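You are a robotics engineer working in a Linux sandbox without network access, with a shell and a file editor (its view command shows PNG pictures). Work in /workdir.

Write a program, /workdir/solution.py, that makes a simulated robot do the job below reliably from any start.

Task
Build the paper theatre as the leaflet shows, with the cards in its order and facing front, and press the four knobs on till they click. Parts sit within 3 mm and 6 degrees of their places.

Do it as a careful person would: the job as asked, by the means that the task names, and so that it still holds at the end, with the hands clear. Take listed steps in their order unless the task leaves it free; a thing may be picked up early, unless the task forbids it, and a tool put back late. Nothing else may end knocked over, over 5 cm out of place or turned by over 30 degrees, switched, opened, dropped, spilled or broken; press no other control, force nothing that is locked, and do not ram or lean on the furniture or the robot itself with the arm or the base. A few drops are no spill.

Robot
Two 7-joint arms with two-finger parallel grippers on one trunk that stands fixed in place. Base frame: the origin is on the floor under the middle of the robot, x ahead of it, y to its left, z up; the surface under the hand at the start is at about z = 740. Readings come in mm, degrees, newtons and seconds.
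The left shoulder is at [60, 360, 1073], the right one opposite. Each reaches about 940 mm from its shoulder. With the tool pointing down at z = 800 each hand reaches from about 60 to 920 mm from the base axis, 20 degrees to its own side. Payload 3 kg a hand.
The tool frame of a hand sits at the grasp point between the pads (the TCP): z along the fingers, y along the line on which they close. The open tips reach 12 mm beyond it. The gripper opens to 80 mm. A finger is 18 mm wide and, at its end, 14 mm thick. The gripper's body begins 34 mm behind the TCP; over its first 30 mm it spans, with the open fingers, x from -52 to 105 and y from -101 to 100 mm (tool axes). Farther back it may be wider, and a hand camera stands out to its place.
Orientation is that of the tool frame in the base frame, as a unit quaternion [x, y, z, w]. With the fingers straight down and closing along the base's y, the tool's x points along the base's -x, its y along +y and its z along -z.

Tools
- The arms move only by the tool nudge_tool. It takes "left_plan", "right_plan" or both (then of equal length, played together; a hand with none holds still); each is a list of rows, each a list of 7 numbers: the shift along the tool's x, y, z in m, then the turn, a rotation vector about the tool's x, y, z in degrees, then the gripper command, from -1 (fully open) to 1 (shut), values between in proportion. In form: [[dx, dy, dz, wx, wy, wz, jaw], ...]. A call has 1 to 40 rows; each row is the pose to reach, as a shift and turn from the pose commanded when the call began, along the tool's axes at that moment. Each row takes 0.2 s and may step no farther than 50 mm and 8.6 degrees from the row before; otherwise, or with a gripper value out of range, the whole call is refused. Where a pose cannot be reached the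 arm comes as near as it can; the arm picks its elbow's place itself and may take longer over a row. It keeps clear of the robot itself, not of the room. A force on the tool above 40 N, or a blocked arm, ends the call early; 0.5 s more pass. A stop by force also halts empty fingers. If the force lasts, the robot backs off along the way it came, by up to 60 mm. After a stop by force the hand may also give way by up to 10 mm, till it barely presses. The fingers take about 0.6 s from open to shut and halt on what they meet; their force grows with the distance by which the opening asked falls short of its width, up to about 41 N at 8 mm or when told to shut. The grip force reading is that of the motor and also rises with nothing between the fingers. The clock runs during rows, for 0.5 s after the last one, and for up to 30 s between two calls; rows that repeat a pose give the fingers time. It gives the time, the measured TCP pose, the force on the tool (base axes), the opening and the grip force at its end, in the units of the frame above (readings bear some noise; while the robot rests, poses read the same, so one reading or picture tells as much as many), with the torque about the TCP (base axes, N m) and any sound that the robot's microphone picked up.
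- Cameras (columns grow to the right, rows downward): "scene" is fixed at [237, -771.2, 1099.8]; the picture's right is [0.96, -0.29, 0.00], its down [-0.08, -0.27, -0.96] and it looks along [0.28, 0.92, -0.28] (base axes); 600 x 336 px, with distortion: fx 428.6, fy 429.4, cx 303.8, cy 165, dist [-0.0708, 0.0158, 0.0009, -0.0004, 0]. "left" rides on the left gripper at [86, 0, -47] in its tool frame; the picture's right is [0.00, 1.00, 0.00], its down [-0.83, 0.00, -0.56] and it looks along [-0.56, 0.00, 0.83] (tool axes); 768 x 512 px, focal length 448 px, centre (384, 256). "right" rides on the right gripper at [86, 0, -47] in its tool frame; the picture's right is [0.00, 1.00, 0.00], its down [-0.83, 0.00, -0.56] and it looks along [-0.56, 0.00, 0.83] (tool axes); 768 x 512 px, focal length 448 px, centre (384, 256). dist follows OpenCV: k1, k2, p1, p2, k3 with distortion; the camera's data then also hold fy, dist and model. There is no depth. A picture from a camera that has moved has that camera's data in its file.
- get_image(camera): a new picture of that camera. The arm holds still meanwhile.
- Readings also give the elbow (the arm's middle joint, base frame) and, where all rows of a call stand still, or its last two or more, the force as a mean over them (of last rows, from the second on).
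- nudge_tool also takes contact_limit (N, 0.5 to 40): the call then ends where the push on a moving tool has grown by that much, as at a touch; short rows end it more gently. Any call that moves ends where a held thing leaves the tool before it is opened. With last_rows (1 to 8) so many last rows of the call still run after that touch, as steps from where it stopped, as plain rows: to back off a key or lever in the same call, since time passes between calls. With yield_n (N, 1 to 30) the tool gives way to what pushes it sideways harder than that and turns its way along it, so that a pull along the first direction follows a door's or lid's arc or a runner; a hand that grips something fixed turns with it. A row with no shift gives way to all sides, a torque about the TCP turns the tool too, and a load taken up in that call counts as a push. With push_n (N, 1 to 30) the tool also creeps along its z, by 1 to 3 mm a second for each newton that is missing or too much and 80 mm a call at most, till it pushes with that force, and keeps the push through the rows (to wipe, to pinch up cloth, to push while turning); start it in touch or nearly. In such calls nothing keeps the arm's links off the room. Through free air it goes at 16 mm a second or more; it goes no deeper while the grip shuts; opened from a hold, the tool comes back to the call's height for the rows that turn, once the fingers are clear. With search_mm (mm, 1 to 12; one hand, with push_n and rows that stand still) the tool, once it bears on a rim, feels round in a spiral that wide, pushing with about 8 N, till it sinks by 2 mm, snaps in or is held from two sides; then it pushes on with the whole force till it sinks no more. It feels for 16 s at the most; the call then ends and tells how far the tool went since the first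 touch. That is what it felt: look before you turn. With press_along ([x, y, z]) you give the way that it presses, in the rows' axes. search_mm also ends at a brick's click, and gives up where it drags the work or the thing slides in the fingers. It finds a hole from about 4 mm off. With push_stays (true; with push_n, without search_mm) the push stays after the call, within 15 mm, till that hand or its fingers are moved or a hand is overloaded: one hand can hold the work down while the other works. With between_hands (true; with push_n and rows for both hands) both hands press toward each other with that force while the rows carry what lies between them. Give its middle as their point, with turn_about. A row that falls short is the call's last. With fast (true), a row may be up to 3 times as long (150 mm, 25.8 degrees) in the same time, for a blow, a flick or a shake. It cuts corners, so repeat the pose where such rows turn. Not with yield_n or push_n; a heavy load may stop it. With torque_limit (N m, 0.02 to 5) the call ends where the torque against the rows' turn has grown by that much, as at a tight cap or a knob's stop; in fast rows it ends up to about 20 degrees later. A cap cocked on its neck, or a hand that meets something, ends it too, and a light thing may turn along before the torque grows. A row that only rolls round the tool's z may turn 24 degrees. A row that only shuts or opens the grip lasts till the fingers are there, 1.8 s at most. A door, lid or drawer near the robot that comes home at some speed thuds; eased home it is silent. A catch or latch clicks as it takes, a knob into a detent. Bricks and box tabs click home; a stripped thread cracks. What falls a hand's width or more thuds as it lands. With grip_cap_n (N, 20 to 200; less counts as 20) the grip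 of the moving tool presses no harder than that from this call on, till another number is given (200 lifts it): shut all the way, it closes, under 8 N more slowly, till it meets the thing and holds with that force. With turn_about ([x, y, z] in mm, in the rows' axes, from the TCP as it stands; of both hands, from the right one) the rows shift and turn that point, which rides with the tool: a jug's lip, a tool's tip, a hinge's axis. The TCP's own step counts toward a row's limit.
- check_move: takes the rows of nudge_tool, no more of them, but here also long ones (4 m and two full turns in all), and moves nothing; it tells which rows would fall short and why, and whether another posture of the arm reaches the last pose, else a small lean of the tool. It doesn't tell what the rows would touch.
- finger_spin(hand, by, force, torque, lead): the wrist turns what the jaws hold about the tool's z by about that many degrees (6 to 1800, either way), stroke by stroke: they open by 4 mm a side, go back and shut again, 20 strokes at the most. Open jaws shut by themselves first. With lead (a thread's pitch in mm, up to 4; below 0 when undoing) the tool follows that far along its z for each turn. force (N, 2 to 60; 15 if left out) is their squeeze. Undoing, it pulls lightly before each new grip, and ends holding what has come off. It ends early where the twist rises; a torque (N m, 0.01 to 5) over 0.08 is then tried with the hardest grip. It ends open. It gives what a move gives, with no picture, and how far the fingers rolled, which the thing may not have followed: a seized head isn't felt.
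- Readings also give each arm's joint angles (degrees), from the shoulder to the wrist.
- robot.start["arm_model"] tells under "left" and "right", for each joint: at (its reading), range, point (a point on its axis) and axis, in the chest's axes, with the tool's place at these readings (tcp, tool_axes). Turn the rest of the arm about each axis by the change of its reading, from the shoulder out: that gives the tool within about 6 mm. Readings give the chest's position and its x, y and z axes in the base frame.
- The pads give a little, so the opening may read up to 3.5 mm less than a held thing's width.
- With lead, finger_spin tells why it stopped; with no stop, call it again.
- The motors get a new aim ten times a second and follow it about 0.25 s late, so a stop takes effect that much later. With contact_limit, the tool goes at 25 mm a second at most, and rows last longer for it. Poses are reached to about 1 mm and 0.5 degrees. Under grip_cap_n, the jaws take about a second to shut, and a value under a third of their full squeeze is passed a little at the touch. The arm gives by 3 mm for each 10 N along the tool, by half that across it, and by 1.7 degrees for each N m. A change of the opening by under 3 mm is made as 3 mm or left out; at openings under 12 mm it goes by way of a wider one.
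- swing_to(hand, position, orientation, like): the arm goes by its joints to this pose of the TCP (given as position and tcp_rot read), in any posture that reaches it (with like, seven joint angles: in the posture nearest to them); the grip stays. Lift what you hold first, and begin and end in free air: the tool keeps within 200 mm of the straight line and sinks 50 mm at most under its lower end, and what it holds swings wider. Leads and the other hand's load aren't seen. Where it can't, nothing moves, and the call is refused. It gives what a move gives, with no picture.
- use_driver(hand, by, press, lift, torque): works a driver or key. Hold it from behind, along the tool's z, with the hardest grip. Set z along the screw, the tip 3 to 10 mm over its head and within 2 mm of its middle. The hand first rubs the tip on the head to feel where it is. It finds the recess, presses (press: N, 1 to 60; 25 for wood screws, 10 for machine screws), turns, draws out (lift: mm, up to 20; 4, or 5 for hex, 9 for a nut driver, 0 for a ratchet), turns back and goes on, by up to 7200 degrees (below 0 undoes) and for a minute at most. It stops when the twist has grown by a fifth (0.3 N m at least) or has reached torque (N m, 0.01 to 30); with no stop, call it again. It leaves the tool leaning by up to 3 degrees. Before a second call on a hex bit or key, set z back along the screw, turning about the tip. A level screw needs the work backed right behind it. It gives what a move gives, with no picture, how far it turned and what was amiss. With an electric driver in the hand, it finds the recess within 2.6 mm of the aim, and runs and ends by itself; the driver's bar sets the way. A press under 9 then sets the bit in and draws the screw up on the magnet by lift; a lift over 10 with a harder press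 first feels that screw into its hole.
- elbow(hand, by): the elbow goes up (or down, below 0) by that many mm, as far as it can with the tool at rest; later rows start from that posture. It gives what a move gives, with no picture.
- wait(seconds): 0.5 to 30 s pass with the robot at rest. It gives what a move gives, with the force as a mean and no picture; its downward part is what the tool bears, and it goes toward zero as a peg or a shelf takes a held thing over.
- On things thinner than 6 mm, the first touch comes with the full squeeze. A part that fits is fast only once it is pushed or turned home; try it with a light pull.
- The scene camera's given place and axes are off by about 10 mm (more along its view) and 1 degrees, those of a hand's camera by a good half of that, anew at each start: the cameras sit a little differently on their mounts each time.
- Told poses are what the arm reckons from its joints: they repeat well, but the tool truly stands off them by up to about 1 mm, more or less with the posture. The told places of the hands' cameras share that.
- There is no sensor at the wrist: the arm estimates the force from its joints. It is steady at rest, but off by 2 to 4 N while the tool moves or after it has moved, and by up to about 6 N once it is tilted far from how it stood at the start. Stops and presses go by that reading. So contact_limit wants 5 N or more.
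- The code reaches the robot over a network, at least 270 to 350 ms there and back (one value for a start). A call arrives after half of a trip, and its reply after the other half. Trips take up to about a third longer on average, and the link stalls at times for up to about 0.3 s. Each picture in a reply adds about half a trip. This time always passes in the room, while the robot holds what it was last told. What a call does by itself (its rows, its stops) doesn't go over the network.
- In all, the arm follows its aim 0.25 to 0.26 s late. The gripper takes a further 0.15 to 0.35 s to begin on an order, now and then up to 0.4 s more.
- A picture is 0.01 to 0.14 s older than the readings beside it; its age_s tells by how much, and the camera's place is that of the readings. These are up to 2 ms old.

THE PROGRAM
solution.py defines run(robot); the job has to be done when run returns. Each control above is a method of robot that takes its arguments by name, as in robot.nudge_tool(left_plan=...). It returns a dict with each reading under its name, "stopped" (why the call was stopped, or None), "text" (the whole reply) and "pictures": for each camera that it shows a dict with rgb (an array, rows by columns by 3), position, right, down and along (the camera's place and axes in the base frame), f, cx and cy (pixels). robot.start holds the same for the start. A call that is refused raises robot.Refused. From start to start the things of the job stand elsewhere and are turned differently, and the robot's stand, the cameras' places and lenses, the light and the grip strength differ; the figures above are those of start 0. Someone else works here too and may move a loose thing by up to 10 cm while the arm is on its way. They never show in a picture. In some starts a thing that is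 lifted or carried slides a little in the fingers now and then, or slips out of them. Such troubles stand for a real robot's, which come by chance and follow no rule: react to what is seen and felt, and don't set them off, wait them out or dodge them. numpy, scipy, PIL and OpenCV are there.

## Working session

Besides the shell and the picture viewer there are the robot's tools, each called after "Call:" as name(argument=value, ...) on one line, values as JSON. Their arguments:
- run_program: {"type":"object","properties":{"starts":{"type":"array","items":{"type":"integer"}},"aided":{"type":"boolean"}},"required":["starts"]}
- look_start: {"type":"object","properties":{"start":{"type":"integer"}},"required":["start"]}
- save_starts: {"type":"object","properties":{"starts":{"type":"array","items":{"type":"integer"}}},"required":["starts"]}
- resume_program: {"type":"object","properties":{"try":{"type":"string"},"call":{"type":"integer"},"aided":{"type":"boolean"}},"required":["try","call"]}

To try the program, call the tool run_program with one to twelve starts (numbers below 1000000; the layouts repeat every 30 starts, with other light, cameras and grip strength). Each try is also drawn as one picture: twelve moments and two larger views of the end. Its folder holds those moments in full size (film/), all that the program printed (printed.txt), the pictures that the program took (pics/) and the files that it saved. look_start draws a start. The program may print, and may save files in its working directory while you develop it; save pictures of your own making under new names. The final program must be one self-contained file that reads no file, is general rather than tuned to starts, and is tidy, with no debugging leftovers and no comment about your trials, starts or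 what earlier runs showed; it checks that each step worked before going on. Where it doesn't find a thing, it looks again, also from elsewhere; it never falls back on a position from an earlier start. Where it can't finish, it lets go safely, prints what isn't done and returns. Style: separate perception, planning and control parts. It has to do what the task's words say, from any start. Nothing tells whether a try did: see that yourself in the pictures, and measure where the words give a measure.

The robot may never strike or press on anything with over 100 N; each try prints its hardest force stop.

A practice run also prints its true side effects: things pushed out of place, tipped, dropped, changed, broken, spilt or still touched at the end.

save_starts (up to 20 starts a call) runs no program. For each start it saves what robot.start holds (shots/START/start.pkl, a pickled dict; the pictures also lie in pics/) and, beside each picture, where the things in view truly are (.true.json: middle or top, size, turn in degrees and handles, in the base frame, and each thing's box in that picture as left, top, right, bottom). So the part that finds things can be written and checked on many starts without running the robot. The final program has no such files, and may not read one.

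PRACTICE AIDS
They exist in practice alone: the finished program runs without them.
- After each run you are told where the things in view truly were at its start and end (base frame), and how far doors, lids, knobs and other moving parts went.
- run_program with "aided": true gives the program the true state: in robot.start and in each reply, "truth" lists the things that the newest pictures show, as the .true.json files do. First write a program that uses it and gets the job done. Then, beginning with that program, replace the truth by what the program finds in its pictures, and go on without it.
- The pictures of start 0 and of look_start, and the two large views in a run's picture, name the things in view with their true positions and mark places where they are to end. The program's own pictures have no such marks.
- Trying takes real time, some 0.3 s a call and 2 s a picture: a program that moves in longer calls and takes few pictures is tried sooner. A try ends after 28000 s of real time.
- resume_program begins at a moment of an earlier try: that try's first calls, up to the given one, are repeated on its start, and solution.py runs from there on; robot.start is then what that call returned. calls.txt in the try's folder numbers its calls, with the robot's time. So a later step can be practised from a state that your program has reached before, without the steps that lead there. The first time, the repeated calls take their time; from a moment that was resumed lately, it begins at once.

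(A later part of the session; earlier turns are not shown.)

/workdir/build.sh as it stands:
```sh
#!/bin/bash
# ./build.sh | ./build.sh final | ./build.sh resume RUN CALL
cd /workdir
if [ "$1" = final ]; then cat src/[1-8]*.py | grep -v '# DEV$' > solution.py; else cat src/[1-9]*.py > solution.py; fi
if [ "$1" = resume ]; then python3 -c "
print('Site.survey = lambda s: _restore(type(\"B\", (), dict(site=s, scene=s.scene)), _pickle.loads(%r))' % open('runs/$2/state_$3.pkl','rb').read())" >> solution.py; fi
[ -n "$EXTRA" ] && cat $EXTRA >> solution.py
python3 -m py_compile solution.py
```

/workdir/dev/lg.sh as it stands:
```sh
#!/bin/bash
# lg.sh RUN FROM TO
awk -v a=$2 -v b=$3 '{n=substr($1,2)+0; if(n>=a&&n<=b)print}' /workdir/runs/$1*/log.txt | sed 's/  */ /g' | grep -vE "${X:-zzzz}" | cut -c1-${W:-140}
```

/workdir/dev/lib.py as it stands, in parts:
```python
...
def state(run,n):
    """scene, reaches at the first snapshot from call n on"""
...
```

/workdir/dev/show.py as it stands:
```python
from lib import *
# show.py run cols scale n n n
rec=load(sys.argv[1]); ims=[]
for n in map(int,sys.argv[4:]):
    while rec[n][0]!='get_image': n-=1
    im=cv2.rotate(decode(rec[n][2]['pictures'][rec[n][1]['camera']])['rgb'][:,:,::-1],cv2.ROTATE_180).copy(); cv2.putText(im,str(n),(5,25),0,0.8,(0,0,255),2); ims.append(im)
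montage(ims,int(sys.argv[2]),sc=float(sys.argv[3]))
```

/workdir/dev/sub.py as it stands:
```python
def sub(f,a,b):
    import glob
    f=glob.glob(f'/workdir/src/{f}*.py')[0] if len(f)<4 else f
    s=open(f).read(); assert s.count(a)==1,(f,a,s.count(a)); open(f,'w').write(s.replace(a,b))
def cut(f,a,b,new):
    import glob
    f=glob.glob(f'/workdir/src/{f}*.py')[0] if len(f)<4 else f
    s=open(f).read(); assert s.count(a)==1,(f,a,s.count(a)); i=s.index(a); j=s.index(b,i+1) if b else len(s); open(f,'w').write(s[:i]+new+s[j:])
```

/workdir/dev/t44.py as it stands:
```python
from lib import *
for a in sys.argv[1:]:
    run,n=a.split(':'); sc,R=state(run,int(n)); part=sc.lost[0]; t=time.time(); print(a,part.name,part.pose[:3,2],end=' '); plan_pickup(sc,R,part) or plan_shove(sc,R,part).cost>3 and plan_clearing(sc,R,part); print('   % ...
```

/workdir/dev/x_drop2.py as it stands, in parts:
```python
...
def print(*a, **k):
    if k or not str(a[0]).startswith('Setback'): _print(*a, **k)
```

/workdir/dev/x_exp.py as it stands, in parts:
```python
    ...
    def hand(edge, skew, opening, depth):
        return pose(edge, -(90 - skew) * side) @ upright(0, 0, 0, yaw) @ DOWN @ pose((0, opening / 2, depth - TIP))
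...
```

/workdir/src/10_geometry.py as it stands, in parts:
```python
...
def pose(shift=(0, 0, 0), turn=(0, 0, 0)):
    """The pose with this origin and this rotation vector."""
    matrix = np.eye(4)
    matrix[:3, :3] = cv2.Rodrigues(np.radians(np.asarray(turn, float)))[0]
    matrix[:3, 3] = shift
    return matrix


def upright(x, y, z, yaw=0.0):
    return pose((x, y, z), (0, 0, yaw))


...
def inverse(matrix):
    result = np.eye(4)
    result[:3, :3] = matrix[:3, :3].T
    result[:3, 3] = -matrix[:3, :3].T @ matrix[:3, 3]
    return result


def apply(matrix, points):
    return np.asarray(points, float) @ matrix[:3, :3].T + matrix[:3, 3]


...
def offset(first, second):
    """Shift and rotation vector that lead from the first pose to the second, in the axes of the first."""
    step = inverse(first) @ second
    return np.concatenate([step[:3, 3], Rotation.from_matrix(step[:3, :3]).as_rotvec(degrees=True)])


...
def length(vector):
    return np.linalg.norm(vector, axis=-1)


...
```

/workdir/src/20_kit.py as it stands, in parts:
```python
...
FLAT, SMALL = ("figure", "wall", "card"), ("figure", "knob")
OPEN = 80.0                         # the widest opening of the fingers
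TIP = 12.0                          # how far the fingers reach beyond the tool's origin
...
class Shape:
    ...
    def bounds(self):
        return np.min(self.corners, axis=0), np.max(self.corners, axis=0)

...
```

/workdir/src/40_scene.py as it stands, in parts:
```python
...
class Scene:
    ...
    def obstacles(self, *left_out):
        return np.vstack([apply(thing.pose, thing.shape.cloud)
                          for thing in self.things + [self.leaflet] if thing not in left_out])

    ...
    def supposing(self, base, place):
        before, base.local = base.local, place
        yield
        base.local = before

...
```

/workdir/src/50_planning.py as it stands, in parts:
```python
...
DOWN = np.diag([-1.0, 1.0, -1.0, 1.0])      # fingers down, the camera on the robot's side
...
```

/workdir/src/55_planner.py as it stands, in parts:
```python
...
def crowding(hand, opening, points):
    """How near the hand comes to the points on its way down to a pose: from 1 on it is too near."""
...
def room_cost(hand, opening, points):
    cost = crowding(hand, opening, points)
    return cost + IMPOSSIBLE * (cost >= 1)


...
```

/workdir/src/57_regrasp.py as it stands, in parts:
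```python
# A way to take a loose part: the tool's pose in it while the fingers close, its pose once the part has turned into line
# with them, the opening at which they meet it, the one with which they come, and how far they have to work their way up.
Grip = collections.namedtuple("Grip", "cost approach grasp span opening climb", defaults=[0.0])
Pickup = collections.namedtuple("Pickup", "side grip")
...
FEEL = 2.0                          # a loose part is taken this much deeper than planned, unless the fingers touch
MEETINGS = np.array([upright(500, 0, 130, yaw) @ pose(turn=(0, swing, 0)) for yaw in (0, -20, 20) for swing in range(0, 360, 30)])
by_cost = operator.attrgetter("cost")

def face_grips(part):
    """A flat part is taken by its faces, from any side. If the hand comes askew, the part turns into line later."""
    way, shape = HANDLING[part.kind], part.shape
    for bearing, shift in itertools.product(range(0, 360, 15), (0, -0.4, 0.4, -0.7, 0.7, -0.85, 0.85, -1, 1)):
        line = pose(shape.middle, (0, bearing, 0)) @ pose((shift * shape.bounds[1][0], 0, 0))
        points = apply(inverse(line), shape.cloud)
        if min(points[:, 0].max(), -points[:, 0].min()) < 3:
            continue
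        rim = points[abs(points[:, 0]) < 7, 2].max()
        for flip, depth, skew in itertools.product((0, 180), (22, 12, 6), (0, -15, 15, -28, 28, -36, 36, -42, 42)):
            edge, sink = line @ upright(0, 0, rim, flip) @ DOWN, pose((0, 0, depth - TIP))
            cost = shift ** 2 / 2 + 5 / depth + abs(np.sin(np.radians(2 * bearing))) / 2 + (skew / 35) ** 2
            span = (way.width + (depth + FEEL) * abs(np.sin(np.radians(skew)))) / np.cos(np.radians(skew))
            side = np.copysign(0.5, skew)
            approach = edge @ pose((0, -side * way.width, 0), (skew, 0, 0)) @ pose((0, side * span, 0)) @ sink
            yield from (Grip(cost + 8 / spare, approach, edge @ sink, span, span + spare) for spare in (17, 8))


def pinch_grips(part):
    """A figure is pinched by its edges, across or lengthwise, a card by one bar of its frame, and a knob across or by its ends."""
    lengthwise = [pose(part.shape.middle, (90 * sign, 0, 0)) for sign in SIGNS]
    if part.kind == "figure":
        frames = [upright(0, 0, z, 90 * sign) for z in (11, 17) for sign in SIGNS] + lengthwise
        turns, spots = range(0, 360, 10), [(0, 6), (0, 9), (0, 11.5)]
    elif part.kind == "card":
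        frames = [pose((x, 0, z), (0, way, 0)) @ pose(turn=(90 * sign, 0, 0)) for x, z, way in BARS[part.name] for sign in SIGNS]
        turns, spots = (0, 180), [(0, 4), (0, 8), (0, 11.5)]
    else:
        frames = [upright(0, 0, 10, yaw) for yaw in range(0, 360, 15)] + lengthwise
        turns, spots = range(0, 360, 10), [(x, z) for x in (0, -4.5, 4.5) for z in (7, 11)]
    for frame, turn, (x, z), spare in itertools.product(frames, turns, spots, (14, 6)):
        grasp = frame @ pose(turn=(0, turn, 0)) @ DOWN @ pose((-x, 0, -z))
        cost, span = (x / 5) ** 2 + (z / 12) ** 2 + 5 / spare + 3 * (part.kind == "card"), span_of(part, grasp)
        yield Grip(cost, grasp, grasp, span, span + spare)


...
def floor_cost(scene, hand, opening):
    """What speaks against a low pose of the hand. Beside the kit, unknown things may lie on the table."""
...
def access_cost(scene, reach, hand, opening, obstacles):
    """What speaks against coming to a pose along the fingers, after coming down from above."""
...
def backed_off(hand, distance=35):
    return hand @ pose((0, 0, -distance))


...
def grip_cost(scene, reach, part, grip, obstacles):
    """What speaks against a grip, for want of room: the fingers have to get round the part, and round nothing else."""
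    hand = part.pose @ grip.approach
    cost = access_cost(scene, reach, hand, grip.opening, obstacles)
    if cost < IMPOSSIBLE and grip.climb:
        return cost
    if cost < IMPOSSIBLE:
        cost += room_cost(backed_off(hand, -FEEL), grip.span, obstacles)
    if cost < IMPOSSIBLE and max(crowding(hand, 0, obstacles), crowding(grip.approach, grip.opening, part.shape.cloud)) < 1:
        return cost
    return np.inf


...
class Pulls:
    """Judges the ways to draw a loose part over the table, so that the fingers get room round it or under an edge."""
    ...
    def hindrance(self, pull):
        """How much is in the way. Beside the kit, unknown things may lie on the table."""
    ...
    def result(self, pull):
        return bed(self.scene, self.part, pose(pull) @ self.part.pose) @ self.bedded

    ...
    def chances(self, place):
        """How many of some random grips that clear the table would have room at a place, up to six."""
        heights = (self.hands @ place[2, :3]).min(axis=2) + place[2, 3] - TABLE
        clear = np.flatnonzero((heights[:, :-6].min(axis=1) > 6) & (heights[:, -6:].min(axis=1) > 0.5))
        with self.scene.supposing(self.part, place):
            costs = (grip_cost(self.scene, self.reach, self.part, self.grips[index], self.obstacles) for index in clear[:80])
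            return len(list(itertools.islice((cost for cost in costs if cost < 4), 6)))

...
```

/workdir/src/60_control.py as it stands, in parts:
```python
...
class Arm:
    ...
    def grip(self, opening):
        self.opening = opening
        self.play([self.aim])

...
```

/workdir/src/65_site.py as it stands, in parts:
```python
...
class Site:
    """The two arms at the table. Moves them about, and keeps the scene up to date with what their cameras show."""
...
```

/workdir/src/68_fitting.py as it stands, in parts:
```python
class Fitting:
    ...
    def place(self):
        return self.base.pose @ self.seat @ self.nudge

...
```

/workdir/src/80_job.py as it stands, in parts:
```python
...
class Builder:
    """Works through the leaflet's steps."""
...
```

```bash
cd /workdir; cd dev; cat > e.py <<'E'
from sub import *
cut('57','def face_grips(part):','def pinch_grips(part):','''def face_grips(part):
    """A flat part is taken by its faces, from any side. If the hand comes askew, the part turns into line later.

    The wide open hand can come flatter. Its lower finger then scoops the edge up, unless it is so steep that the part slides off.
    """
    shape = part.shape
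    for bearing, shift in itertools.product(range(0, 360, 15), (0, -0.4, 0.4, -0.7, 0.7, -0.85, 0.85, -1, 1)):
        line = pose(shape.middle, (0, bearing, 0)) @ pose((shift * shape.bounds[1][0], 0, 0))
        xs, ys, zs = apply(inverse(line), shape.cloud).T
        if min(xs.max(), -xs.min()) < 3:
            continue
        rim = zs[abs(xs) < 7].max()
        for flip, depth, skew in itertools.product((0, 180), (22, 12, 6), (0, -15, 15, -28, 28, -36, 36, -42, 42)):
            faces = np.percentile(ys[(abs(xs) < 10) & (zs > rim - depth - FEEL)], (0, 100))
            edge, sink = line @ upright(0, faces.mean(), rim, flip) @ DOWN, pose((0, 0, depth - TIP))
            cost = shift ** 2 / 2 + 5 / depth + abs(np.sin(np.radians(2 * bearing))) / 2 + (skew / 35) ** 2
            span = (np.ptp(faces) + (depth + FEEL) * abs(np.sin(np.radians(skew)))) / np.cos(np.radians(skew))
            side = np.copysign(0.5, skew)
            approach = edge @ pose((0, -side * np.ptp(faces), 0), (skew, 0, 0)) @ pose((0, side * span, 0)) @ sink
            yield from (Grip(cost + 8 / spare, approach, edge @ sink, span, span + spare) for spare in (17, 8))
            if side * (part.pose @ approach)[2, 1] > 0.36:
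                yield Grip(cost + 2, approach @ pose((0, side * (OPEN - span - 6), 0)), edge @ sink, span, OPEN)


''')
E
python3 e.py; time python3 t44.py 026_start141:16 027_start4:308 027_start17:248
```

```text
026_start141:16 wall [-0.2  -0.98  0.  ] [0]    pickup inf None
[0]    pulls [([-6.0, -23.0], 6), ([-0.0, -24.0], 6), ([-58.0, -16.0], 6), ([-25.0, -25.0], 6)]
[0]    shove 0.0 right [ -6.21 -23.18   0.  ] [ 0.  0. -1.]
   38s
027_start4:308 wall [-0.34 -0.93 -0.16] [0]    pickup inf None
[0]    pulls [([-30.0, 52.0], 0), ([-36.0, 62.0], 0), ([-42.0, 73.0], 0), ([-59.0, 59.0], 0)]
[0]    shove 0.0 right [-30.    51.96   0.  ] [ 0.  0. -1.]
   30s
027_start17:248 meadow [-0.07 -0.01  1.  ] [0]    pickup 1.71 ('left', array([  0.,   0., -90.,   0.,   0.,   0.]), 0, 19)
   1s
real	1m9.775s
user	1m9.377s
sys	0m0.275s
```

```bash
cd /workdir/dev; cat > e.py <<'E'
from sub import *
sub('57','''            if side * (part.pose @ approach)[2, 1] > 0.36:
                yield Grip(cost + 2, approach @ pose((0, side * (OPEN - span - 6), 0)), edge @ sink, span, OPEN)
''','''            if part.kind not in SMALL:
                yield Grip(cost + 2, approach @ pose((0, side * (OPEN - span - 6), 0)), edge @ sink, span, OPEN, scoop=2 * side)
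''')
sub('57','''Its lower finger then scoops the edge up, unless it is so steep that the part slides off.''','''Its lower finger then scoops the edge up.''')
sub('57','''# with them, the opening at which they meet it, the one with which they come, and how far they have to work their way up.
Grip = collections.namedtuple("Grip", "cost approach grasp span opening climb", defaults=[0.0])''','''# with them, the opening at which they meet it, the one with which they come, how far they have to work their way up,
# and the way along the tool's y in which one finger lifts the part towards the other.
Grip = collections.namedtuple("Grip", "cost approach grasp span opening climb scoop", defaults=[0, 0])''')
sub('57','''    hand = part.pose @ grip.approach
    cost = access_cost(scene, reach, hand, grip.opening, obstacles)
''','''    hand = part.pose @ grip.approach
    slope = np.degrees(np.arccos(np.clip(grip.scoop * hand[2, 1], -1, 1))) if grip.scoop else 0
    if slope > STEEPEST:
        return np.inf
    cost = 3 * (slope / STEEPEST) ** 6 + access_cost(scene, reach, hand, grip.opening, obstacles)
''')
sub('57','''MEETINGS =''','''STEEPEST = 44.0                     # a part slides off a finger that is steeper than this
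MEETINGS =''')
sub('57','''        clear = np.flatnonzero((heights[:, :-6].min(axis=1) > 6) & (heights[:, -6:].min(axis=1) > 0.5))
        with self.scene.supposing(self.part, place):
            costs = (grip_cost(self.scene, self.reach, self.part, self.grips[index], self.obstacles) for index in clear[:80])
''','''        clear = np.flatnonzero((heights[:, :-6].min(axis=1) > 6) & (heights[:, -6:].min(axis=1) > 0.5))
        with self.scene.supposing(self.part, place):
            costs = (grip_cost(self.scene, self.reach, self.part, self.grips[index], self.obstacles) for index in clear[:160])
''')
E
python3 e.py; time python3 t44.py 026_start141:16 027_start4:308; ls ../runs/027_start17/state_*; ls ../runs/026_start141/state_* ../runs/024_start141/state_*; grep -n "LOCATED wall" ../runs/027_start17/log.txt | cut -c1-100; head -3 ../runs/026_start141/calls.txt | cut -c1-150
```

```text
026_start141:16 wall [-0.2  -0.98  0.  ] [0]    pickup inf None
[0]    pulls [([0.0, 24.0], 0), ([-9.0, 35.0], 0), ([9.0, 35.0], 0), ([0.0, 36.0], 0)]
[0]    shove 0.0 right [ 0. 24.  0.] [ 0.  0. -1.]
   35s
027_start4:308 wall [-0.34 -0.93 -0.16] [0]    pickup inf None
[0]    pulls [([-30.0, 52.0], 0), ([-36.0, 62.0], 0), ([-42.0, 73.0], 0), ([-59.0, 59.0], 0)]
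[0]    shove 0.0 right [-30.    51.96   0.  ] [ 0.  0. -1.]
   29s
../runs/027_start17/state_100.pkl
../runs/027_start17/state_145.pkl
../runs/027_start17/state_171.pkl
../runs/027_start17/state_232.pkl
../runs/027_start17/state_258.pkl
../runs/027_start17/state_28.pkl
../runs/027_start17/state_37.pkl
../runs/024_start141/state_0.pkl
../runs/024_start141/state_35.pkl
../runs/024_start141/state_51.pkl
../runs/026_start141/state_16.pkl
152:[240]    LOCATED wall [ 864.06 -198.91  760.73] up [0. 1. 0.] top towards [-0.28 -0.96] [36.54  
153:[248]    LOCATED wall [ 864.26 -199.09  760.51] up [-0.  1. -0.] top towards [-0.28 -0.96] [37.4
1 2.9 s nudge_tool
2 5.2 s nudge_tool
3 5.6 s get_image
real	1m3.981s
user	1m3.619s
sys	0m0.260s
```

```bash
cd /workdir/dev; cat > t54.py <<'E'
from lib import *
sc,R=state(sys.argv[1],int(sys.argv[2])); part=sc.lost[0]; P=Pulls(sc,R,part)
for pull in [(-5,-22),(-6,-28),(-25,-22),(-35,-20),(-45,-20),(-58,-16),(-60,0),(-50,0),(30,-30),(50,-35),(65,-20)]:
    pull=np.array([*pull,0.]); place=P.result(pull); out=[]
    with sc.supposing(part,place):
        for g in P.grips:
            h=place@g.approach
            if g.scoop and g.scoop*h[2,1]>0.62 and h[2,2]<-0.3 and floor_cost(sc,h,80)<10:
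                out.append((round(np.degrees(np.arccos(g.scoop*h[2,1]))),round(access_cost(sc,P.reach,h,80,P.obstacles),1),round(room_cost(backed_off(h,-FEEL),g.span,P.obstacles),1),round(crowding(g.approach,80,part.shape.cloud),2)))
    print(pull[:2],'tilt %.0f'%np.degrees(np.arccos(abs(place[2,1]))),'hind %.1f'%P.hindrance(pull),len(out),[tuple(map(float,o)) for o in sorted(out)[:4]])
E
python3 t54.py 026_start141 16; sed -n '/^def crowding/,/^def transfers/p' ../src/55_planner.py | head -40
```

```text
[ -5. -22.] tilt 0 hind 1.9 0 []
[ -6. -28.] tilt 13 hind 2.6 0 []
[-25. -22.] tilt 14 hind 2.0 54 [(42.0, 11.4, 11.4, 0.0), (42.0, 11.6, 11.6, 0.0), (44.0, 0.9, 11.2, 0.96), (44.0, 0.9, 11.2, 0.96)]
[-35. -20.] tilt 14 hind 1.9 50 [(41.0, 12.1, 12.1, 0.45), (41.0, 12.1, 12.1, 0.45), (44.0, 0.3, 0.3, 0.96), (44.0, 0.4, 0.4, 0.96)]
[-45. -20.] tilt 13 hind 2.0 14 [(41.0, 12.1, 12.1, 0.01), (41.0, 12.1, 12.1, 0.01), (48.0, 0.6, 0.8, 0.66), (48.0, 0.7, 0.9, 0.66)]
[-58. -16.] tilt 14 hind 1.7 54 [(41.0, 12.1, 12.1, 0.2), (41.0, 12.1, 12.1, 0.2), (42.0, 12.1, 12.1, 0.0), (42.0, 12.1, 12.1, 0.0)]
[-60.   0.] tilt 0 hind 0.6 0 []
[-50.   0.] tilt 0 hind 0.5 0 []
[ 30. -30.] tilt 14 hind 3.3 93 [(41.0, 13.6, 12.1, 0.45), (41.0, 13.6, 12.1, 0.45), (42.0, 1.8, 0.4, 0.01), (42.0, 12.9, 11.3, 0.01)]
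[ 50. -35.] tilt 14 hind 4.4 112 [(41.0, 13.6, 12.1, 0.2), (41.0, 13.6, 12.1, 0.2), (41.0, 13.8, 12.1, 0.45), (41.0, 13.8, 12.1, 0.45)]
[ 65. -20.] tilt 12 hind 4.2 7 [(47.0, 1.5, 0.0, 0.09), (48.0, 0.8, 0.8, 0.0), (48.0, 0.8, 0.8, 0.0), (50.0, 1.5, 0.0, 0.0)]
def crowding(hand, opening, points):
    """How near the hand comes to the points on its way down to a pose: from 1 on it is too near."""
    boxes = hand_boxes(opening)
    boxes[:, 2, 0] = -260
    local = apply(inverse(hand), points)
    local = local[(length(local[:, :2]) < 125) & (local[:, 2] < 18), None]
    gaps = length(np.maximum(0, np.maximum(boxes[..., 0] - local, local - boxes[..., 1]))).min(axis=0, initial=99)
    body_gap, finger_gap = gaps[:-6].min(), gaps[-6:].min()
    return max(0.0, (16 - body_gap) / 11, (3 - finger_gap) / 2) ** 2


def room_cost(hand, opening, points):
    cost = crowding(hand, opening, points)
    return cost + IMPOSSIBLE * (cost >= 1)


def can_look(reach, hand, obstacles):
    return reach.strain(hand) < 0.4 and hand[0, 3] > 300 and not crowding(hand, 80, obstacles)


def viewpoints(scene, reach, base, distance, sides):
    """The hand poses from which an arm's camera can look at a thing from the given sides (its yaw and the pitch)."""
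    hands = [looking_at(base.pose[:3, 3] + (0, 0, 45), distance, yaw_of(base.pose) + sign * yaw, pitch)
             for yaw, pitch in sides for sign in SIGNS]
    leaflet = scene.obstacles(*scene.things)
    return [hand for hand in hands if can_look(reach, hand, leaflet)]


def circling(scene, reach, point, distance):
    """Up to four hand poses from which an arm's camera sees a point from different sides."""
    def is_blind(hand):
        return hidden_from((hand @ Eye.MOUNT)[:3, 3], [point + (0, 0, 20)], scene.things)[0]

    leaflet, hands = scene.obstacles(*scene.things), []
    for yaw in range(0, 360, 20):
        options = [looking_at(point, distance, yaw, pitch) for pitch in (0, 18, -15)]
        hands += sorted((hand for hand in options if can_look(reach, hand, leaflet)), key=is_blind)[:1]
    hands = list(itertools.filterfalse(is_blind, hands)) or hands
    hands.sort(key=lambda hand: reach.turns(hand)[1])
    return [hands[index] for index in sorted(set(np.linspace(0, len(hands) - 1, 4 * bool(hands)).round().astype(int)))]
```

```bash
cd /workdir/dev; cat > t54.py <<'E'
from lib import *
sc,R=state(sys.argv[1],int(sys.argv[2])); part=sc.lost[0]; P=Pulls(sc,R,part); S=sc['wall stand'].pose
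m=apply(inverse(S)@part.pose,part.shape.middle); print(m, offset(S,part.pose))
for goal in [(79,-30),(79,-40),(79,-48),(79,-55),(85,-48),(79,48),(60,-66),(40,-66),(50,66)]:
    pull=S[:3,:2]@(goal-m[:2]); place=P.result(pull); out=[]
    with sc.supposing(part,place):
        for g in P.grips:
            h=place@g.approach
            if not g.scoop and h[2,2]<-0.3 and floor_cost(sc,h,g.opening)<10:
                out.append((round(access_cost(sc,P.reach,h,g.opening,P.obstacles),1),round(room_cost(backed_off(h,-FEEL),g.span,P.obstacles),1),round(crowding(h,0,P.obstacles),1),round(crowding(g.approach,g.opening,part.shape.cloud),2),round(offset(g.grasp,g.approach)[3])))
    print(goal,'tilt %.0f'%np.degrees(np.arccos(abs(place[2,1]))),'hind %.1f'%P.hindrance(pull),len(out),[tuple(map(float,o)) for o in sorted(out)[:3]])
E
python3 t54.py 026_start141 16; sed -n '/def floor/,/^$/p' ../src/40_scene.py
```

```text
[51.49 -0.53 21.17] [-4.48  1.41 23.58 70.12 67.77 67.84]
(79, -30) tilt 13 hind 2.1 2 [(11.5, 11.6, 1.5, 0.0, -42.0), (11.5, 11.6, 1.5, 0.0, 42.0)]
(79, -40) tilt 13 hind 2.0 6 [(11.2, 11.2, 1.2, 0.0, -42.0), (11.2, 11.2, 1.2, 0.0, -42.0), (11.3, 11.3, 1.3, 0.0, 42.0)]
(79, -48) tilt 13 hind 2.0 7 [(1.0, 1.0, 1.0, 0.0, -42.0), (1.0, 1.0, 1.0, 0.0, -42.0), (1.0, 1.0, 1.0, 0.0, 42.0)]
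(79, -55) tilt 13 hind 1.9 10 [(0.9, 11.1, 0.9, 0.0, -42.0), (0.9, 11.1, 0.9, 0.0, -42.0), (0.9, 11.1, 0.9, 0.0, 42.0)]
(85, -48) tilt 12 hind 2.6 4 [(11.0, 11.0, 1.0, 0.0, -42.0), (11.0, 11.0, 1.0, 0.0, -42.0), (11.0, 11.0, 1.0, 0.0, 42.0)]
(79, 48) tilt 13 hind 4.0 16 [(1.6, 0.2, 0.1, 0.0, -42.0), (1.6, 0.2, 0.1, 0.0, -42.0), (2.1, 0.7, 0.6, 0.0, -42.0)]
(60, -66) tilt 5 hind 0.6 0 []
(40, -66) tilt 5 hind -0.8 0 []
(50, 66) tilt 12 hind 3.4 0 []
    def floor(self, points):
        """The height of the table, or of the slab of a thing on it, below each point."""
        heights = np.zeros(len(points))
        for base in self.bases():
            inside = np.all(abs(apply(inverse(base.pose), points)[:, :2]) < base.shape.bounds[1][:2], axis=1)
            heights[inside] = base.shape.patches[0][2]
        return TABLE + heights
```

```bash
cd /workdir; cd dev; cat > e.py <<'E'
from sub import *
sub('57','''            if part.kind not in SMALL:
                yield Grip(cost + 2, approach @ pose((0, side * (OPEN - span - 6), 0)), edge @ sink, span, OPEN, scoop=2 * side)
''','')
sub('57','''later.

    The wide open hand can come flatter. Its lower finger then scoops the edge up.
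    """''','later."""')
sub('57','''how far they have to work their way up,
# and the way along the tool's y in which one finger lifts the part towards the other.
Grip = collections.namedtuple("Grip", "cost approach grasp span opening climb scoop", defaults=[0, 0])''','''and how far they have to work their way up.
Grip = collections.namedtuple("Grip", "cost approach grasp span opening climb", defaults=[0.0])''')
sub('57','''    slope = np.degrees(np.arccos(np.clip(grip.scoop * hand[2, 1], -1, 1))) if grip.scoop else 0
    if slope > STEEPEST:
        return np.inf
    cost = 3 * (slope / STEEPEST) ** 6 + access_cost''','    cost = access_cost')
sub('57','''STEEPEST = 44.0                     # a part slides off a finger that is steeper than this
''','')
sub('57','grip.span, obstacles)','grip.span, obstacles[length(obstacles - hand[:3, 3]) < grip.span / 2 + 25])')
E
python3 e.py; cat > x_saw.py <<'E'


_survey0 = Site.survey
def _survey(s):
    _survey0(s)
    for a in s.arms.values(): a.aim = a.pose; a.opening = 0 if a.width < 1 else a.width
    s.scene._part = s.scene.lost[0]
Site.survey = _survey
def _adv(b, steps): b.setbacks = 99
Builder.advance = _adv
def _ranked(P):
    S = P.scene['wall stand'].pose; m = apply(inverse(S) @ P.part.pose, P.part.shape.middle)
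    return [(0, S[:3, :2] @ ((78, -52) - m[:2]))]
Pulls.ranked = _ranked
PATIENCE = 3
E
cd ..; EXTRA=dev/x_saw.py ./build.sh resume 026_start141 16
```

```text
(no output)
```

Call:
resume_program(try="026_start141", call=16)

```text
start 141: the program ran to its end; ended at 216 s after 58 calls; force stops 0; side effects: none; picture: runs/038_start141/film.png
truly, at the start (base frame, mm): theatre stage middle [523.0, -60.0, 809.0], turned 104.0 degrees; side wall middle [622.0, -301.0, 801.0], turned -98.0 degrees; side wall middle [613.0, -370.0, 801.0], turned 82.0 degrees; sky card middle [607.0, 178.0, 795.0], turned -83.0 degrees; cloud card middle [402.0, 151.0, 795.0], turned -83.0 degrees; mountain card middle [525.0, 167.0, 795.0], turned -83.0 degrees; hill card middle [360.0, 146.0, 795.0], turned -83.0 degrees; lake card middle [485.0, 162.0, 795.0], turned -83.0 degrees; meadow card middle [565.0, 172.0, 795.0], turned -83.0 degrees; curtain card middle [444.0, 156.0, 795.0], turned -83.0 degrees; theatre roof middle [458.0, -305.0, 760.0], turned -90.0 degrees; tree figure middle [364.0, -138.0, 771.0], turned -98.0 degrees; house figure middle [380.0, -29.0, 767.0], turned -98.0 degrees; boat figure middle [372.0, -84.0, 769.0], turned -98.0 degrees; roof knob middle [357.0, -214.0, 759.0], turned -88.0 degrees; roof knob middle [359.0, -259.0, 759.0], turned -88.0 degrees
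truly, at the end (base frame, mm): theatre stage middle [523.0, -60.0, 809.0], turned 104.0 degrees; side wall middle [622.0, -301.0, 801.0], turned -98.0 degrees; side wall middle [492.0, 2.0, 814.0], turned -76.0 degrees; cloud card middle [402.0, 151.0, 795.0], turned -83.0 degrees; hill card middle [360.0, 146.0, 795.0], turned -83.0 degrees; lake card middle [485.0, 162.0, 795.0], turned -83.0 degrees; curtain card middle [444.0, 156.0, 795.0], turned -83.0 degrees; theatre roof middle [458.0, -305.0, 760.0], turned -90.0 degrees; tree figure middle [364.0, -138.0, 771.0], turned -98.0 degrees; house figure middle [380.0, -29.0, 767.0], turned -98.0 degrees; boat figure middle [372.0, -84.0, 769.0], turned -98.0 degrees; roof knob middle [357.0, -214.0, 759.0], turned -88.0 degrees; roof knob middle [359.0, -259.0, 759.0], turned -88.0 degrees; roof knob middle [361.0, -304.0, 759.0], turned -88.0 degrees; roof knob middle [363.0, -349.0, 759.0], turned -88.0 degrees; green brush pen middle [427.0, -554.0, 759.0], turned -90.0 degrees
Not done: sky, cloud, mountain, hill, lake, meadow, curtain, roof, knob, knob, knob, knob
real 185 cpu 42
```

```bash
cd /workdir; X="follow|then" dev/lg.sh 038 0 99 | head -30
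```

```text
[8] LOCATED wall [ 613.27 -371.29 801.8 ] up [-0. 0.04 -1. ] top towards [-0.01 -0.04] [12.81 0.74]
[16] LOCATED wall [ 613.38 -371.03 810.06] up [ 0. 0.05 -1. ] top towards [-0.01 -0.05] [18.54 0.65]
[16] pickup 4.85 ('right', array([ -28.4 , -2.5 , -6.82, -173.87, 0. , -46.59]), 0, 30)
[19] near [44.73 68.29] [ 0.52 -0.36 4.43 -0.59 -0.13 0.04]
[20] short -2.0 [0.2 0.5 0.7]
[23] closed 12.9 [ 0. -0.4 0.6]
[24] up 12.9 [ 0.7 0.2 -0.9] False
[25] up 12.9 [-0.3 0. -1.1] False
[26] up 12.9 [-0.4 0.1 -1.2] False
[27] up 12.9 [-0.2 -0.4 -1.5] False
[28] up 12.9 [-0.2 0. -1.9] False
[29] up 12.9 [-0.5 -0.9 -1.5] False
[33] GAUGED 0.8 [ 0.06 -0.39 -0.34 0.68 -0.41 0.18]
[38] HANDED 12.9 [-2. 0.6 2.5] [2.4 1.5 3.2]
[45] GAUGED 0.76 [ 0.5 -0.08 -3.72 -0.83 -0.36 0.53]
[45] GOAL 0.24 stage [ 0.99 -2.5 -96.38 -11.99 0. -179.6 ]
[48] in hand [9.46 0.68] [-0.06 0.18 -3.04 0.04 0.18 0. ] | alt [10.01 0.62] [ 0.38 8.81 -1.05]
[48] at [ -1.06 -2.92 149.44 0.35 -0.39 -0.12]
[51] in hand [9.81 0.69] [-0.02 0.19 -3.06 0.08 0.17 0. ] | alt [7.42 0.59] [ 0.19 7.95 -0.77]
[51] at [-0.01 0.2 18.73 0.09 -0.04 -0.03]
[52] lowered [ 0.68 0.08 9.18 0.01 1.08 -0.14] [-1.6 1.6 0.4] True {}
[53] in hand [-0. 0.48] [ 1.58 -0.03 -3.3 -0.23 -0.01 -0.01] | alt [13.16 0.68] [0.31 9.26 0.83]
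[53] SLID wall [ 0.31 0.14 9.26 -0.01 0.83 0.01]
[53] at [-0.62 -0.11 0.12 -0.15 0.84 0.14]
[56] VERIFY wall 0.61 [ 0.04 -0. -0.06 -0.01 -0.03 -0.04]
[57] UNWIND left [ 33.1 -55.9 -55.8 146.2 -44.3 78.1 5.3]
[58] unwound [-29.7 -29.6 -2.1 149.7 -1.4 59.9 -30.7] [ 0.13 -1.42 -0.28 -0.11 0.23 -0.11]
```

```bash
cd /workdir; cat src/45_search.py; cat dev/t45.py; wc -l runs/026_start141/calls.txt; tail -1 runs/026_start141/log.txt | cut -c1-30
```

```text
def render(view, things, stride=4):
    """For a coarse grid of a view's pixels: the depth of the nearest thing, and its index (-1 where there is none)."""
    pixels = np.stack(np.meshgrid(*[np.arange((stride - 1) / 2, size, stride) for size in view.size]), axis=-1)
    rays = 2000 * np.insert((pixels - view.centre) / view.focal, 2, 1, axis=-1).reshape(-1, 3)
    nearest, owner = np.ones(len(rays)), np.full(len(rays), -1)
    for index, thing in enumerate(things):
        camera = inverse(thing.pose) @ view.pose
        local = rays @ camera[:3, :3].T
        hit = np.flatnonzero(pierce(camera[:3, 3], local, *thing.shape.hull))
        depth = np.min([entry(camera[:3, 3], local[hit], *solid) for solid in thing.shape.solids], axis=0)
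        owner[hit[depth < nearest[hit]]] = index
        nearest[hit] = np.minimum(nearest[hit], depth)
    return 2000 * nearest.reshape(pixels.shape[:2]), owner.reshape(pixels.shape[:2])


def colour_gap(view, rgb, colours):
    """How far pixels are from the nearest of these colours, in any usual light."""
    shades = [shade * (np.array(colour) + gloss).clip(0) * view.grey / GREY
              for colour in colours for gloss in (-12, 0, 15, 30) for shade in np.arange(0.3, 1.8, 0.04)]
    return KDTree(np.minimum(shades, 255) / view.grey).query(rgb / view.grey)[0] / (0.2 + length(rgb / view.grey))


class Stains:
    """Where a view has the colours of a part (up to 1), and where it rather has those of other things (down to -1)."""

    def __init__(self, view, part, things):
        self.view = view
        self.depth, owner = render(view, things + [view.fingers], stride=2)
        rgb = cv2.resize(view.rgb, owner.shape[::-1], interpolation=cv2.INTER_AREA)
        relative = rgb / view.grey
        others = length(relative - relative.mean(axis=2, keepdims=True).clip(0, 1.08)) / (0.2 + length(relative))
        windows = [DARK_WOOD, LIGHT_WOOD, LOW_SKY] + [COATS[thing.name][0] for thing in things if thing.kind == "card"]
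        for index, thing in enumerate(things + [view.fingers]):
            mask = owner == index
            if thing.kind == "card":
                others[mask] = np.minimum(others[mask], colour_gap(view, rgb[mask], windows))
            elif thing.name in COATS:
                others[mask] = np.minimum(others[mask] + 0.05, colour_gap(view, rgb[mask], COATS[thing.name].values()))
            else:
                others[mask] = 0
        others = np.clip(others - 0.03, 0, 0.12)
        gaps = np.array([colour_gap(view, rgb, [colour]) for colour in COATS[part.name].values()]).clip(0.03) - 0.03
        self.sharp = self.maps = np.clip(2 * (others - gaps) / (others + gaps + 0.03), -1, 1)

    def soften(self, pixels, strictness):
        """Spreads the stains by some pixels, and lets other colours count for less."""
        spread = [4 * np.sqrt(cv2.GaussianBlur(sharp.clip(0), (0, 0), pixels / 2)) - 1 for sharp in self.sharp]
        self.maps = np.maximum(self.sharp, spread if pixels > 3 else -1).clip(-strictness, 1)

    def at(self, points, coats):
        """The values at the points, each for its colour. Nothing speaks against points that cannot show."""
        cells = np.round(self.view.project(points) / 2 - 0.25).astype(int)
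        x, y = np.moveaxis(np.clip(cells, 0, self.view.size // 2 - 1), -1, 0)
        hidden = (points - self.view.pose[:3, 3]) @ self.view.pose[:3, 2] > self.depth[y, x] + 3
        return np.maximum(self.maps[coats, y, x], hidden - 1.0) * ((x == cells[..., 0]) & (y == cells[..., 1]))

    def rays(self, count, random):
        """Rays through random pixels that have the part's colours. Small patches get more than their share."""
        _, patches, stats, _ = cv2.connectedComponentsWithStats((self.sharp[0] > 0.3).astype(np.uint8))
        weights = ((patches > 0) / np.sqrt(stats[patches, cv2.CC_STAT_AREA] + 10) + 1e-6).ravel()
        y, x = np.unravel_index(random.choice(weights.size, count, p=weights / weights.sum()), patches.shape)
        local = np.insert((2 * np.column_stack([x, y]) + 0.5 - self.view.centre) / self.view.focal, 2, 1, axis=1)
        return local @ self.view.pose[:3, :3].T


class Search:
    """Finds a part that may lie any way round: roughly by its colours in several views, and then by its edges."""

    def __init__(self, scene, part, views):
        self.scene, self.part, self.views = scene, part, views
        self.before = part.pose
        self.stains = [Stains(view, part, scene.things + [scene.leaflet]) for view in views]
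        self.random = np.random.default_rng(0)
        shape = part.shape
        self.corners = np.array(shape.corners)[ConvexHull(shape.corners).vertices] - shape.middle
        spokes = self.random.permutation(shape.cloud[shape.cloud[:, 2] >= TAB * (part.kind == "figure")] - shape.middle)
        self.face = np.ptp(spokes[:, 1]) / 2 * (part.kind in FLAT)      # flat parts are probed on the nearer face
        spokes[:, 1] *= part.kind not in FLAT
        inner = spokes - unit(spokes) * self.random.uniform(2, 6, (len(spokes), 1))
        inner = inner[shape.contains(inner + shape.middle)][:48]
        outer = spokes + unit(spokes) * 5
        outer = outer[~shape.contains(outer + shape.middle)][:24]
        self.points, self.inner = np.vstack([inner, outer]), len(inner)
        self.pictures = [Thing("picture", picture_shape(part.name), parent=part)] if part.kind == "card" else []
        self.coats = abs(self.points[:, 2:] + shape.middle[2] - list(COATS[part.name])).argmin(axis=1)
        self.weights = 0.05 + np.ptp(unit(list(COATS[part.name].values())), axis=1)[self.coats[:self.inner]]

    def likeness(self, middles, turns):
        """How well the views' colours suit the part with its middle at these points, turned in these ways."""
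        points = self.points @ turns.transpose(0, 2, 1) + middles[:, None]
        faces = 1 / np.ptp(self.corners, axis=0)
        total = 0.0
        for stains in self.stains:
            facing = unit(stains.view.pose[:3, 3] - middles)[:, None] @ turns
            values = stains.at(points + self.face * np.sign(facing[..., 1:2]) * turns[:, None, :, 1], self.coats)
            contrast = np.average(values[:, :self.inner], 1, self.weights) - values[:, self.inner:].clip(0).mean(1) / 2
            total += contrast * np.sqrt(length(facing[:, 0] * faces / faces.max()))
        way = length((middles - apply(self.before, self.part.shape.middle))[:, :2])
        return total / len(self.stains) - ~self.scene.on_field(middles, 130) - way / 4000

    def throws(self, stains, count):
        """Random ways in which the part may rest on the table or on a thing, where a view has its colours."""
        random = self.random
        leans = random.normal(0, 22, (count, 2)) * random.integers(2, size=(count, 1))
        sides = Rotation.create_group("O")[random.integers(24, size=count)]
        turns = (Rotation.from_euler("xyz", np.column_stack([leans, random.uniform(0, 90, count)]), True) * sides).as_matrix()
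        perched = random.random(count) < 0.2       # it may also have caught on the walls, the posts or the cards
        toppled = Rotation.from_euler("xyz", random.normal(0, np.where(perched[:, None], 25, (50, 5, 12))), True).as_matrix()
        turns[::2] = self.before[:3, :3] @ toppled[::2]
        floors = [TABLE] * 3 + [apply(thing.pose, thing.shape.patches[0])[2] for thing in self.scene.things if thing.shape.patches]
        spokes = (turns @ random.choice(self.points[:self.inner][self.coats[:self.inner] == 0], count)[..., None])[..., 0]
        floors = np.where(perched, TABLE + random.uniform(FLOOR, ROOF_TOP, count), random.choice(floors, count))
        heights = floors - (turns[:, 2] @ self.corners.T).min(axis=1) + spokes[:, 2]
        camera, rays = stains.view.pose[:3, 3], stains.rays(count, random)
        return camera + rays * ((heights - camera[2]) / np.minimum(rays[:, 2], -0.01))[:, None] - spokes, turns

    def soften(self, spread):
        for stains in self.stains:
            stains.soften(spread * length(self.corners).mean(), min(1, 0.025 / spread))

    def guesses(self, count):
        """The best few different poses by colour. Each of many good throws is bettered by random steps."""
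        middles, turns = map(np.concatenate, zip(*[self.throws(stains, 3000) for stains in self.stains]))
        self.soften(0.2)
        best = np.argsort(-self.likeness(middles, turns))[:100]
        middles, turns, tries = middles[best], turns[best], 16
        for spread in np.geomspace(0.2, 0.02, 24):
            self.soften(spread)
            steps = self.random.normal(0, spread, (len(best), tries, 6)) * np.linspace(0, 1, tries)[:, None]
            turns = Rotation.from_rotvec(1.5 * steps[..., 3:].reshape(-1, 3)).as_matrix() @ turns.repeat(tries, axis=0)
            middles = middles.repeat(tries, axis=0) + steps[..., :3].reshape(-1, 3) * length(self.corners).mean()
            middles[:, 2] = np.maximum(middles[:, 2], TABLE - (turns[:, 2] @ self.corners.T).min(axis=1))
            best = self.likeness(middles, turns).reshape(-1, tries).argmax(axis=1) + tries * np.arange(len(best))
            middles, turns = middles[best], turns[best]
        chosen = []
        for index in np.argsort(-self.likeness(middles, turns)):
            guess = pose(middles[index]) @ block_diag(turns[index], 1)
            if len(chosen) < count and all(length(offset(other, guess) / (1, 1, 1, 3, 3, 3)) > 7 for other in chosen):
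                chosen.append(guess)
        return [guess @ pose(-self.part.shape.middle) for guess in chosen]

    def settle(self, guess):
        """Fits the part by its edges. It speaks against a pose if it cuts into things, or is turned far from before."""
        part, world = self.part, self.scene.things + [self.part]
        part.local = guess
        for radius in (8, 4):
            fit(self.views, world, {part: (4, 4, 4, 8, 8, 8)}, radius)
        found, expected = sum(tally(view, world, [part]) for view in self.views)
        pictured = sum(tally(view, world, self.pictures) for view in self.views) @ (6, -2.4)
        likeness = self.likeness(apply(part.local, [part.shape.middle]), part.local[None, :3, :3])[0]
        sunk = max(0.0, TABLE - 1.5 - apply(part.local, part.shape.corners)[:, 2].min())
        inner = apply(part.local, self.points[:self.inner] + part.shape.middle)
        cut = sum(thing.shape.contains(apply(inverse(thing.pose), inner)).mean() for thing in self.scene.things if thing.parent)
        turned = length(offset(self.before, part.local)[3:]) / 180 * (part.kind != "knob")
        merit = (found - 0.5 * expected + pictured) / len(self.views) + 30 * (likeness - cut) - sunk
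        log("      guess", apply(part.local, part.shape.middle), part.local[2, :3], part.local[:2, 2], np.array([merit, found / (expected + 2), likeness, cut, turned, pictured / len(self.views)]), level=2)  # DEV
        share = found / (expected + 10) if likeness > -0.15 and cut < 0.3 else 0.0
        return Match(merit - turned * (1 if part.kind in SMALL else 16) - 10 * (not share), share, part.local)

    def grounded(self, place):
        """Takes small errors out of a pose: a small part that is nearly level is level, and rests on what is below."""
        shape = self.part.shape
        if self.part.kind == "knob":
            place = place @ upright(0, 0, 0, np.degrees(np.arctan2(place[2, 1], place[2, 0])))
        axis = max((sign * axis for axis in place[:3, :3].T for sign in SIGNS), key=operator.itemgetter(2))
        if self.part.kind in SMALL and axis[2] > np.cos(np.radians(6)):
            place = about(apply(place, shape.middle), np.degrees(np.cross(axis, (0, 0, 1)))) @ place
        corners = apply(place, shape.corners)
        gap = min(corners[:, 2].min() - self.scene.floor(corners), key=abs)
        return raised(place, -gap * (abs(gap) < 2.5))

    def jolted(self, place):
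        """A random pose near this one, in which the part rests on a level edge."""
        shape = self.part.shape
        place = place @ pose(self.random.normal(0, 4, 3)) @ about(shape.middle, self.random.normal(0, 7, 3))
        axis = min(place[:3, :3].T, key=lambda axis: abs(axis[2]))
        place = about(apply(place, shape.middle), np.degrees(np.cross(axis, unit(axis * (1, 1, 0))))) @ place
        points = apply(place, shape.cloud)
        return raised(place, max(self.scene.floor(points) - points[:, 2]))

    def twins(self, place):
        """The poses in which the part has about the same outline as in this one."""
        middle, flips = self.part.shape.middle, (0, 90 if self.part.kind == "knob" else 180)
        return [place @ about(middle, (0, 0, flip)) @ about(middle, (0, roll, 0)) for flip in flips for roll in (0, 90, 180, 270)]

    def best_of(self, guesses):
        return max(map(self.settle, guesses), key=lambda match: match.merit)

    def run(self, places):
        """Leaves the part at its likeliest pose, be it one of these places. Returns the share of its edges that show."""
        best = self.best_of(self.twins(self.best_of(self.guesses(10) + places).pose))
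        for _ in range(4):
            if 0.3 < best.share < 0.72:
                best = self.best_of([best.pose] + [self.jolted(best.pose) for _ in range(20)])
                best = self.best_of(self.twins(best.pose))
        self.part.local = self.grounded(best.pose)
        log("   LOCATED", self.part.name, apply(best.pose, self.part.shape.middle), "up", best.pose[2, :3], "top towards", best.pose[:2, 2], np.array(best[:2]))  # DEV
        return best.share


from lib import *
run=sys.argv[1]; rec=load(run); L=looks(run); sc0,R=state(run,int(sys.argv[2])); part=sc0.lost[0]; P=part.local
for a in sys.argv[3:]:
    a,b=map(int,a.split('-')); S=[situation(rec,L[n]) for n in L if a<=n<=b]; sc=S[0][0]; V=[s[1] for s in S]; sc.leaflet,sc.field=sc0.leaflet,sc0.field
    LEVEL[0]=-1; sc.refresh(V); LEVEL[0]=int(os.environ.get('LV',0))
    if Search(sc,part,V).run([part.local])<0.4: part.local=P
220 runs/026_start141/calls.txt
[43] up ([625.0, -329.0, 747.0
```

```bash
cd /workdir/dev; LV=2 python3 t45.py 038_start141 0 1-8 9-16 | sed 's/  */ /g' | grep -v follow | awk '/LOCATED/||/ \[ ?-?0\.[0-9]* -?0\.[0-9]* -?1\. ?\] \[/' | cut -c1-120 | head -30; python3 show.py 038_start141 4 0.55 10 12 14 16
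```

```text
[0] LOCATED wall [ 603.65 -358.14 776.28] up [ 0.01 0.87 -0.49] top towards [-0.11 -0.87] [-3.65 0.41]
[0] LOCATED wall [ 608.04 -358.11 767.59] up [-0.07 0.89 -0.45] top towards [-0.16 -0.88] [-8.22 0.35]
```

View /tmp/m.png

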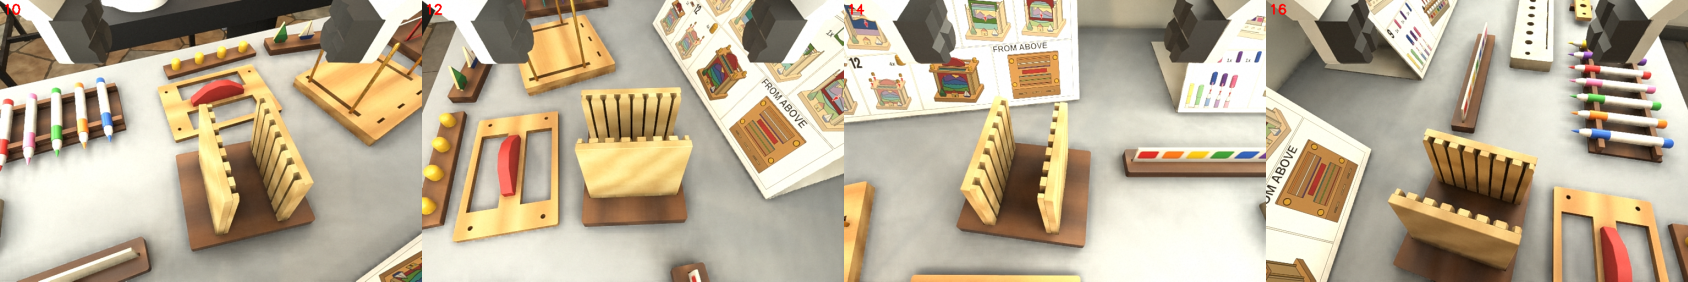

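```bash
cd /workdir/dev; sed -i 's/Search(sc,part,V).run(\[part.local\])/Search(sc,part,V).run([part.local]+([sc[part.home.kind].pose@upright(*p) for p in STANDS[part.home.kind].places] if os.environ.get("SEATS") else []))/' t45.py; SEATS=1 LV=2 python3 t45.py 038_start141 0 1-8 9-16 | sed 's/  */ /g' | grep -v follow > /tmp/o.txt; awk '/LOCATED/{print; n=0; next} {n++; if(n>=12&&n<=21) print}' /tmp/o.txt | cut -c1-120; sed -n '/def is_seated/,/^$/p;/def adopt/,/^$/p;/def find_in_hand/,/^$/p' ../src/40_scene.py
```

```text
[0] guess [ 631.52 -292.66 801.14] [0.01 0.06 1. ] [-0.02 -0.05] [-9.75 0.27 0.24 0. 0.48 0. ]
[0] guess [ 613.43 -371.39 800.98] [0.01 0.04 1. ] [0.02 0.04] [27.81 0.85 0.23 0. 0.99 0. ]
[0] guess [ 613.3 -371.37 800.91] [0. 0.05 1. ] [0.01 0.04] [27.98 0.86 0.22 0. 0.99 0. ]
[0] guess [ 615.16 -371.53 802.65] [-1. 0.04 0.01] [-0.99 0.14] [14.29 0.64 0.23 0. 0.65 0. ]
[0] guess [ 613.27 -371.29 801.8 ] [-0. 0.04 -1. ] [-0.01 -0.04] [20.6 0.78 0.25 0. 0.49 0. ]
[0] guess [ 611.37 -370.82 803.46] [ 1. 0.04 -0. ] [ 0.99 -0.13] [14.82 0.65 0.23 0. 0.67 0. ]
[0] guess [ 613.14 -371.61 800.74] [-0. -0.05 1. ] [0.01 0.05] [6.34 0.5 0.22 0. 0.52 0. ]
[0] guess [ 611.39 -371.79 802.13] [-1. -0.06 0.01] [ 0.99 -0.12] [5.16 0.47 0.23 0. 0.69 0. ]
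[0] guess [ 613.14 -371.32 801.2 ] [ 0. -0.05 -1. ] [-0.01 -0.05] [4.14 0.45 0.26 0. 0.98 0. ]
[0] guess [ 613.73 -372.08 802.52] [ 1. -0.06 0.02] [-0.99 0.14] [3.95 0.46 0.22 0. 0.66 0. ]
[0] LOCATED wall [ 613.27 -371.29 801.8 ] up [-0. 0.04 -1. ] top towards [-0.01 -0.04] [12.81 0.74]
[0] guess [ 631.57 -293.87 800.62] [ 0. -0.01 1. ] [0. 0.01] [-18.4 0.24 0.24 0. 0.99 0. ]
[0] guess [ 620.42 -370.02 800.5 ] [-0.01 0. 1. ] [-0.01 0. ] [-8.36 0.33 0.1 0. 1. 0. ]
[0] guess [ 613.25 -371.26 801.42] [ 0. 0.05 -1. ] [-0.01 -0.05] [17.77 0.7 0.17 0. 0. 0. ]
[0] guess [ 613.2 -371.48 802.9 ] [ 1. 0.05 -0. ] [ 0.99 -0.13] [4.77 0.48 0.2 0. 0.5 0. ]
[0] guess [ 613.26 -371.32 800.63] [0. 0.05 1. ] [0.01 0.05] [27.91 0.82 0.18 0. 1. 0. ]
[0] guess [ 615.41 -371.35 802.38] [-1. 0.04 0. ] [-0.99 0.13] [10.07 0.59 0.14 0. 0.5 0. ]
[0] guess [ 613.21 -371.41 800.81] [ 0. -0.05 -1. ] [-0.01 -0.05] [1.58 0.45 0.17 0. 1. 0. ]
[0] guess [ 612.86 -372.02 803.05] [ 1. -0.06 0. ] [-0.99 0.13] [-1.52 0.41 0.2 0. 1. 0. ]
[0] guess [ 613.3 -371.67 800.6 ] [ 0. -0.05 1. ] [0.01 0.05] [1.08 0.46 0.16 0. 1. 0. ]
[0] guess [ 611.83 -371.89 802.85] [-1. -0.06 0.01] [ 0.99 -0.13] [-1.72 0.42 0.16 0. 0.99 0. ]
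[0] LOCATED wall [ 613.38 -371.03 810.06] up [ 0. 0.05 -1. ] top towards [-0.01 -0.05] [18.54 0.65]
    def adopt(self, part, seats):
        """Takes a loose part back as it is, if it is in one of the seats or stands as in a new kit. Tells whether it is."""
        for base, seat in seats:
            shift, turn = length(offset(base.pose @ seat, part.pose).reshape(2, 3))
            unpressed = (part.kind, base.kind) == ("knob", "stage") and length(offset(seat, part.seat)[:3]) > 1
            if shift < 3 and turn < (16 if part.kind == "knob" else 9) and not unpressed:
                self.install(part, base, seat)
                break
        else:
            if part.kind != "roof" or length(offset(levelled(part.pose, TABLE), part.pose)) > 2.5:
                return False
        self.regain(part)
        return True

    def is_seated(self, view, part):
        share = self.focus(view, part)
        error = offset(part.seat, part.local)
        log("   VERIFY", part.name, round(share, 2), error)  # DEV
        return share > 0.55 and length(error[:3]) < 3 and length(error[3:]) < 6

    def find_in_hand(self, view, pads):
        """Fits a held part closely. It may lean between the fingers, or have slid. Tells whether the view shows it."""
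        def settle(guess, slack=self.HELD, radius=6):
            pads.local = guess
            fit([view], self.things, {pads: slack}, radius)
            found, expected = tally(view, self.things, [part])
            return Match(found - 0.5 * expected, found / (expected + 2), pads.local)
```

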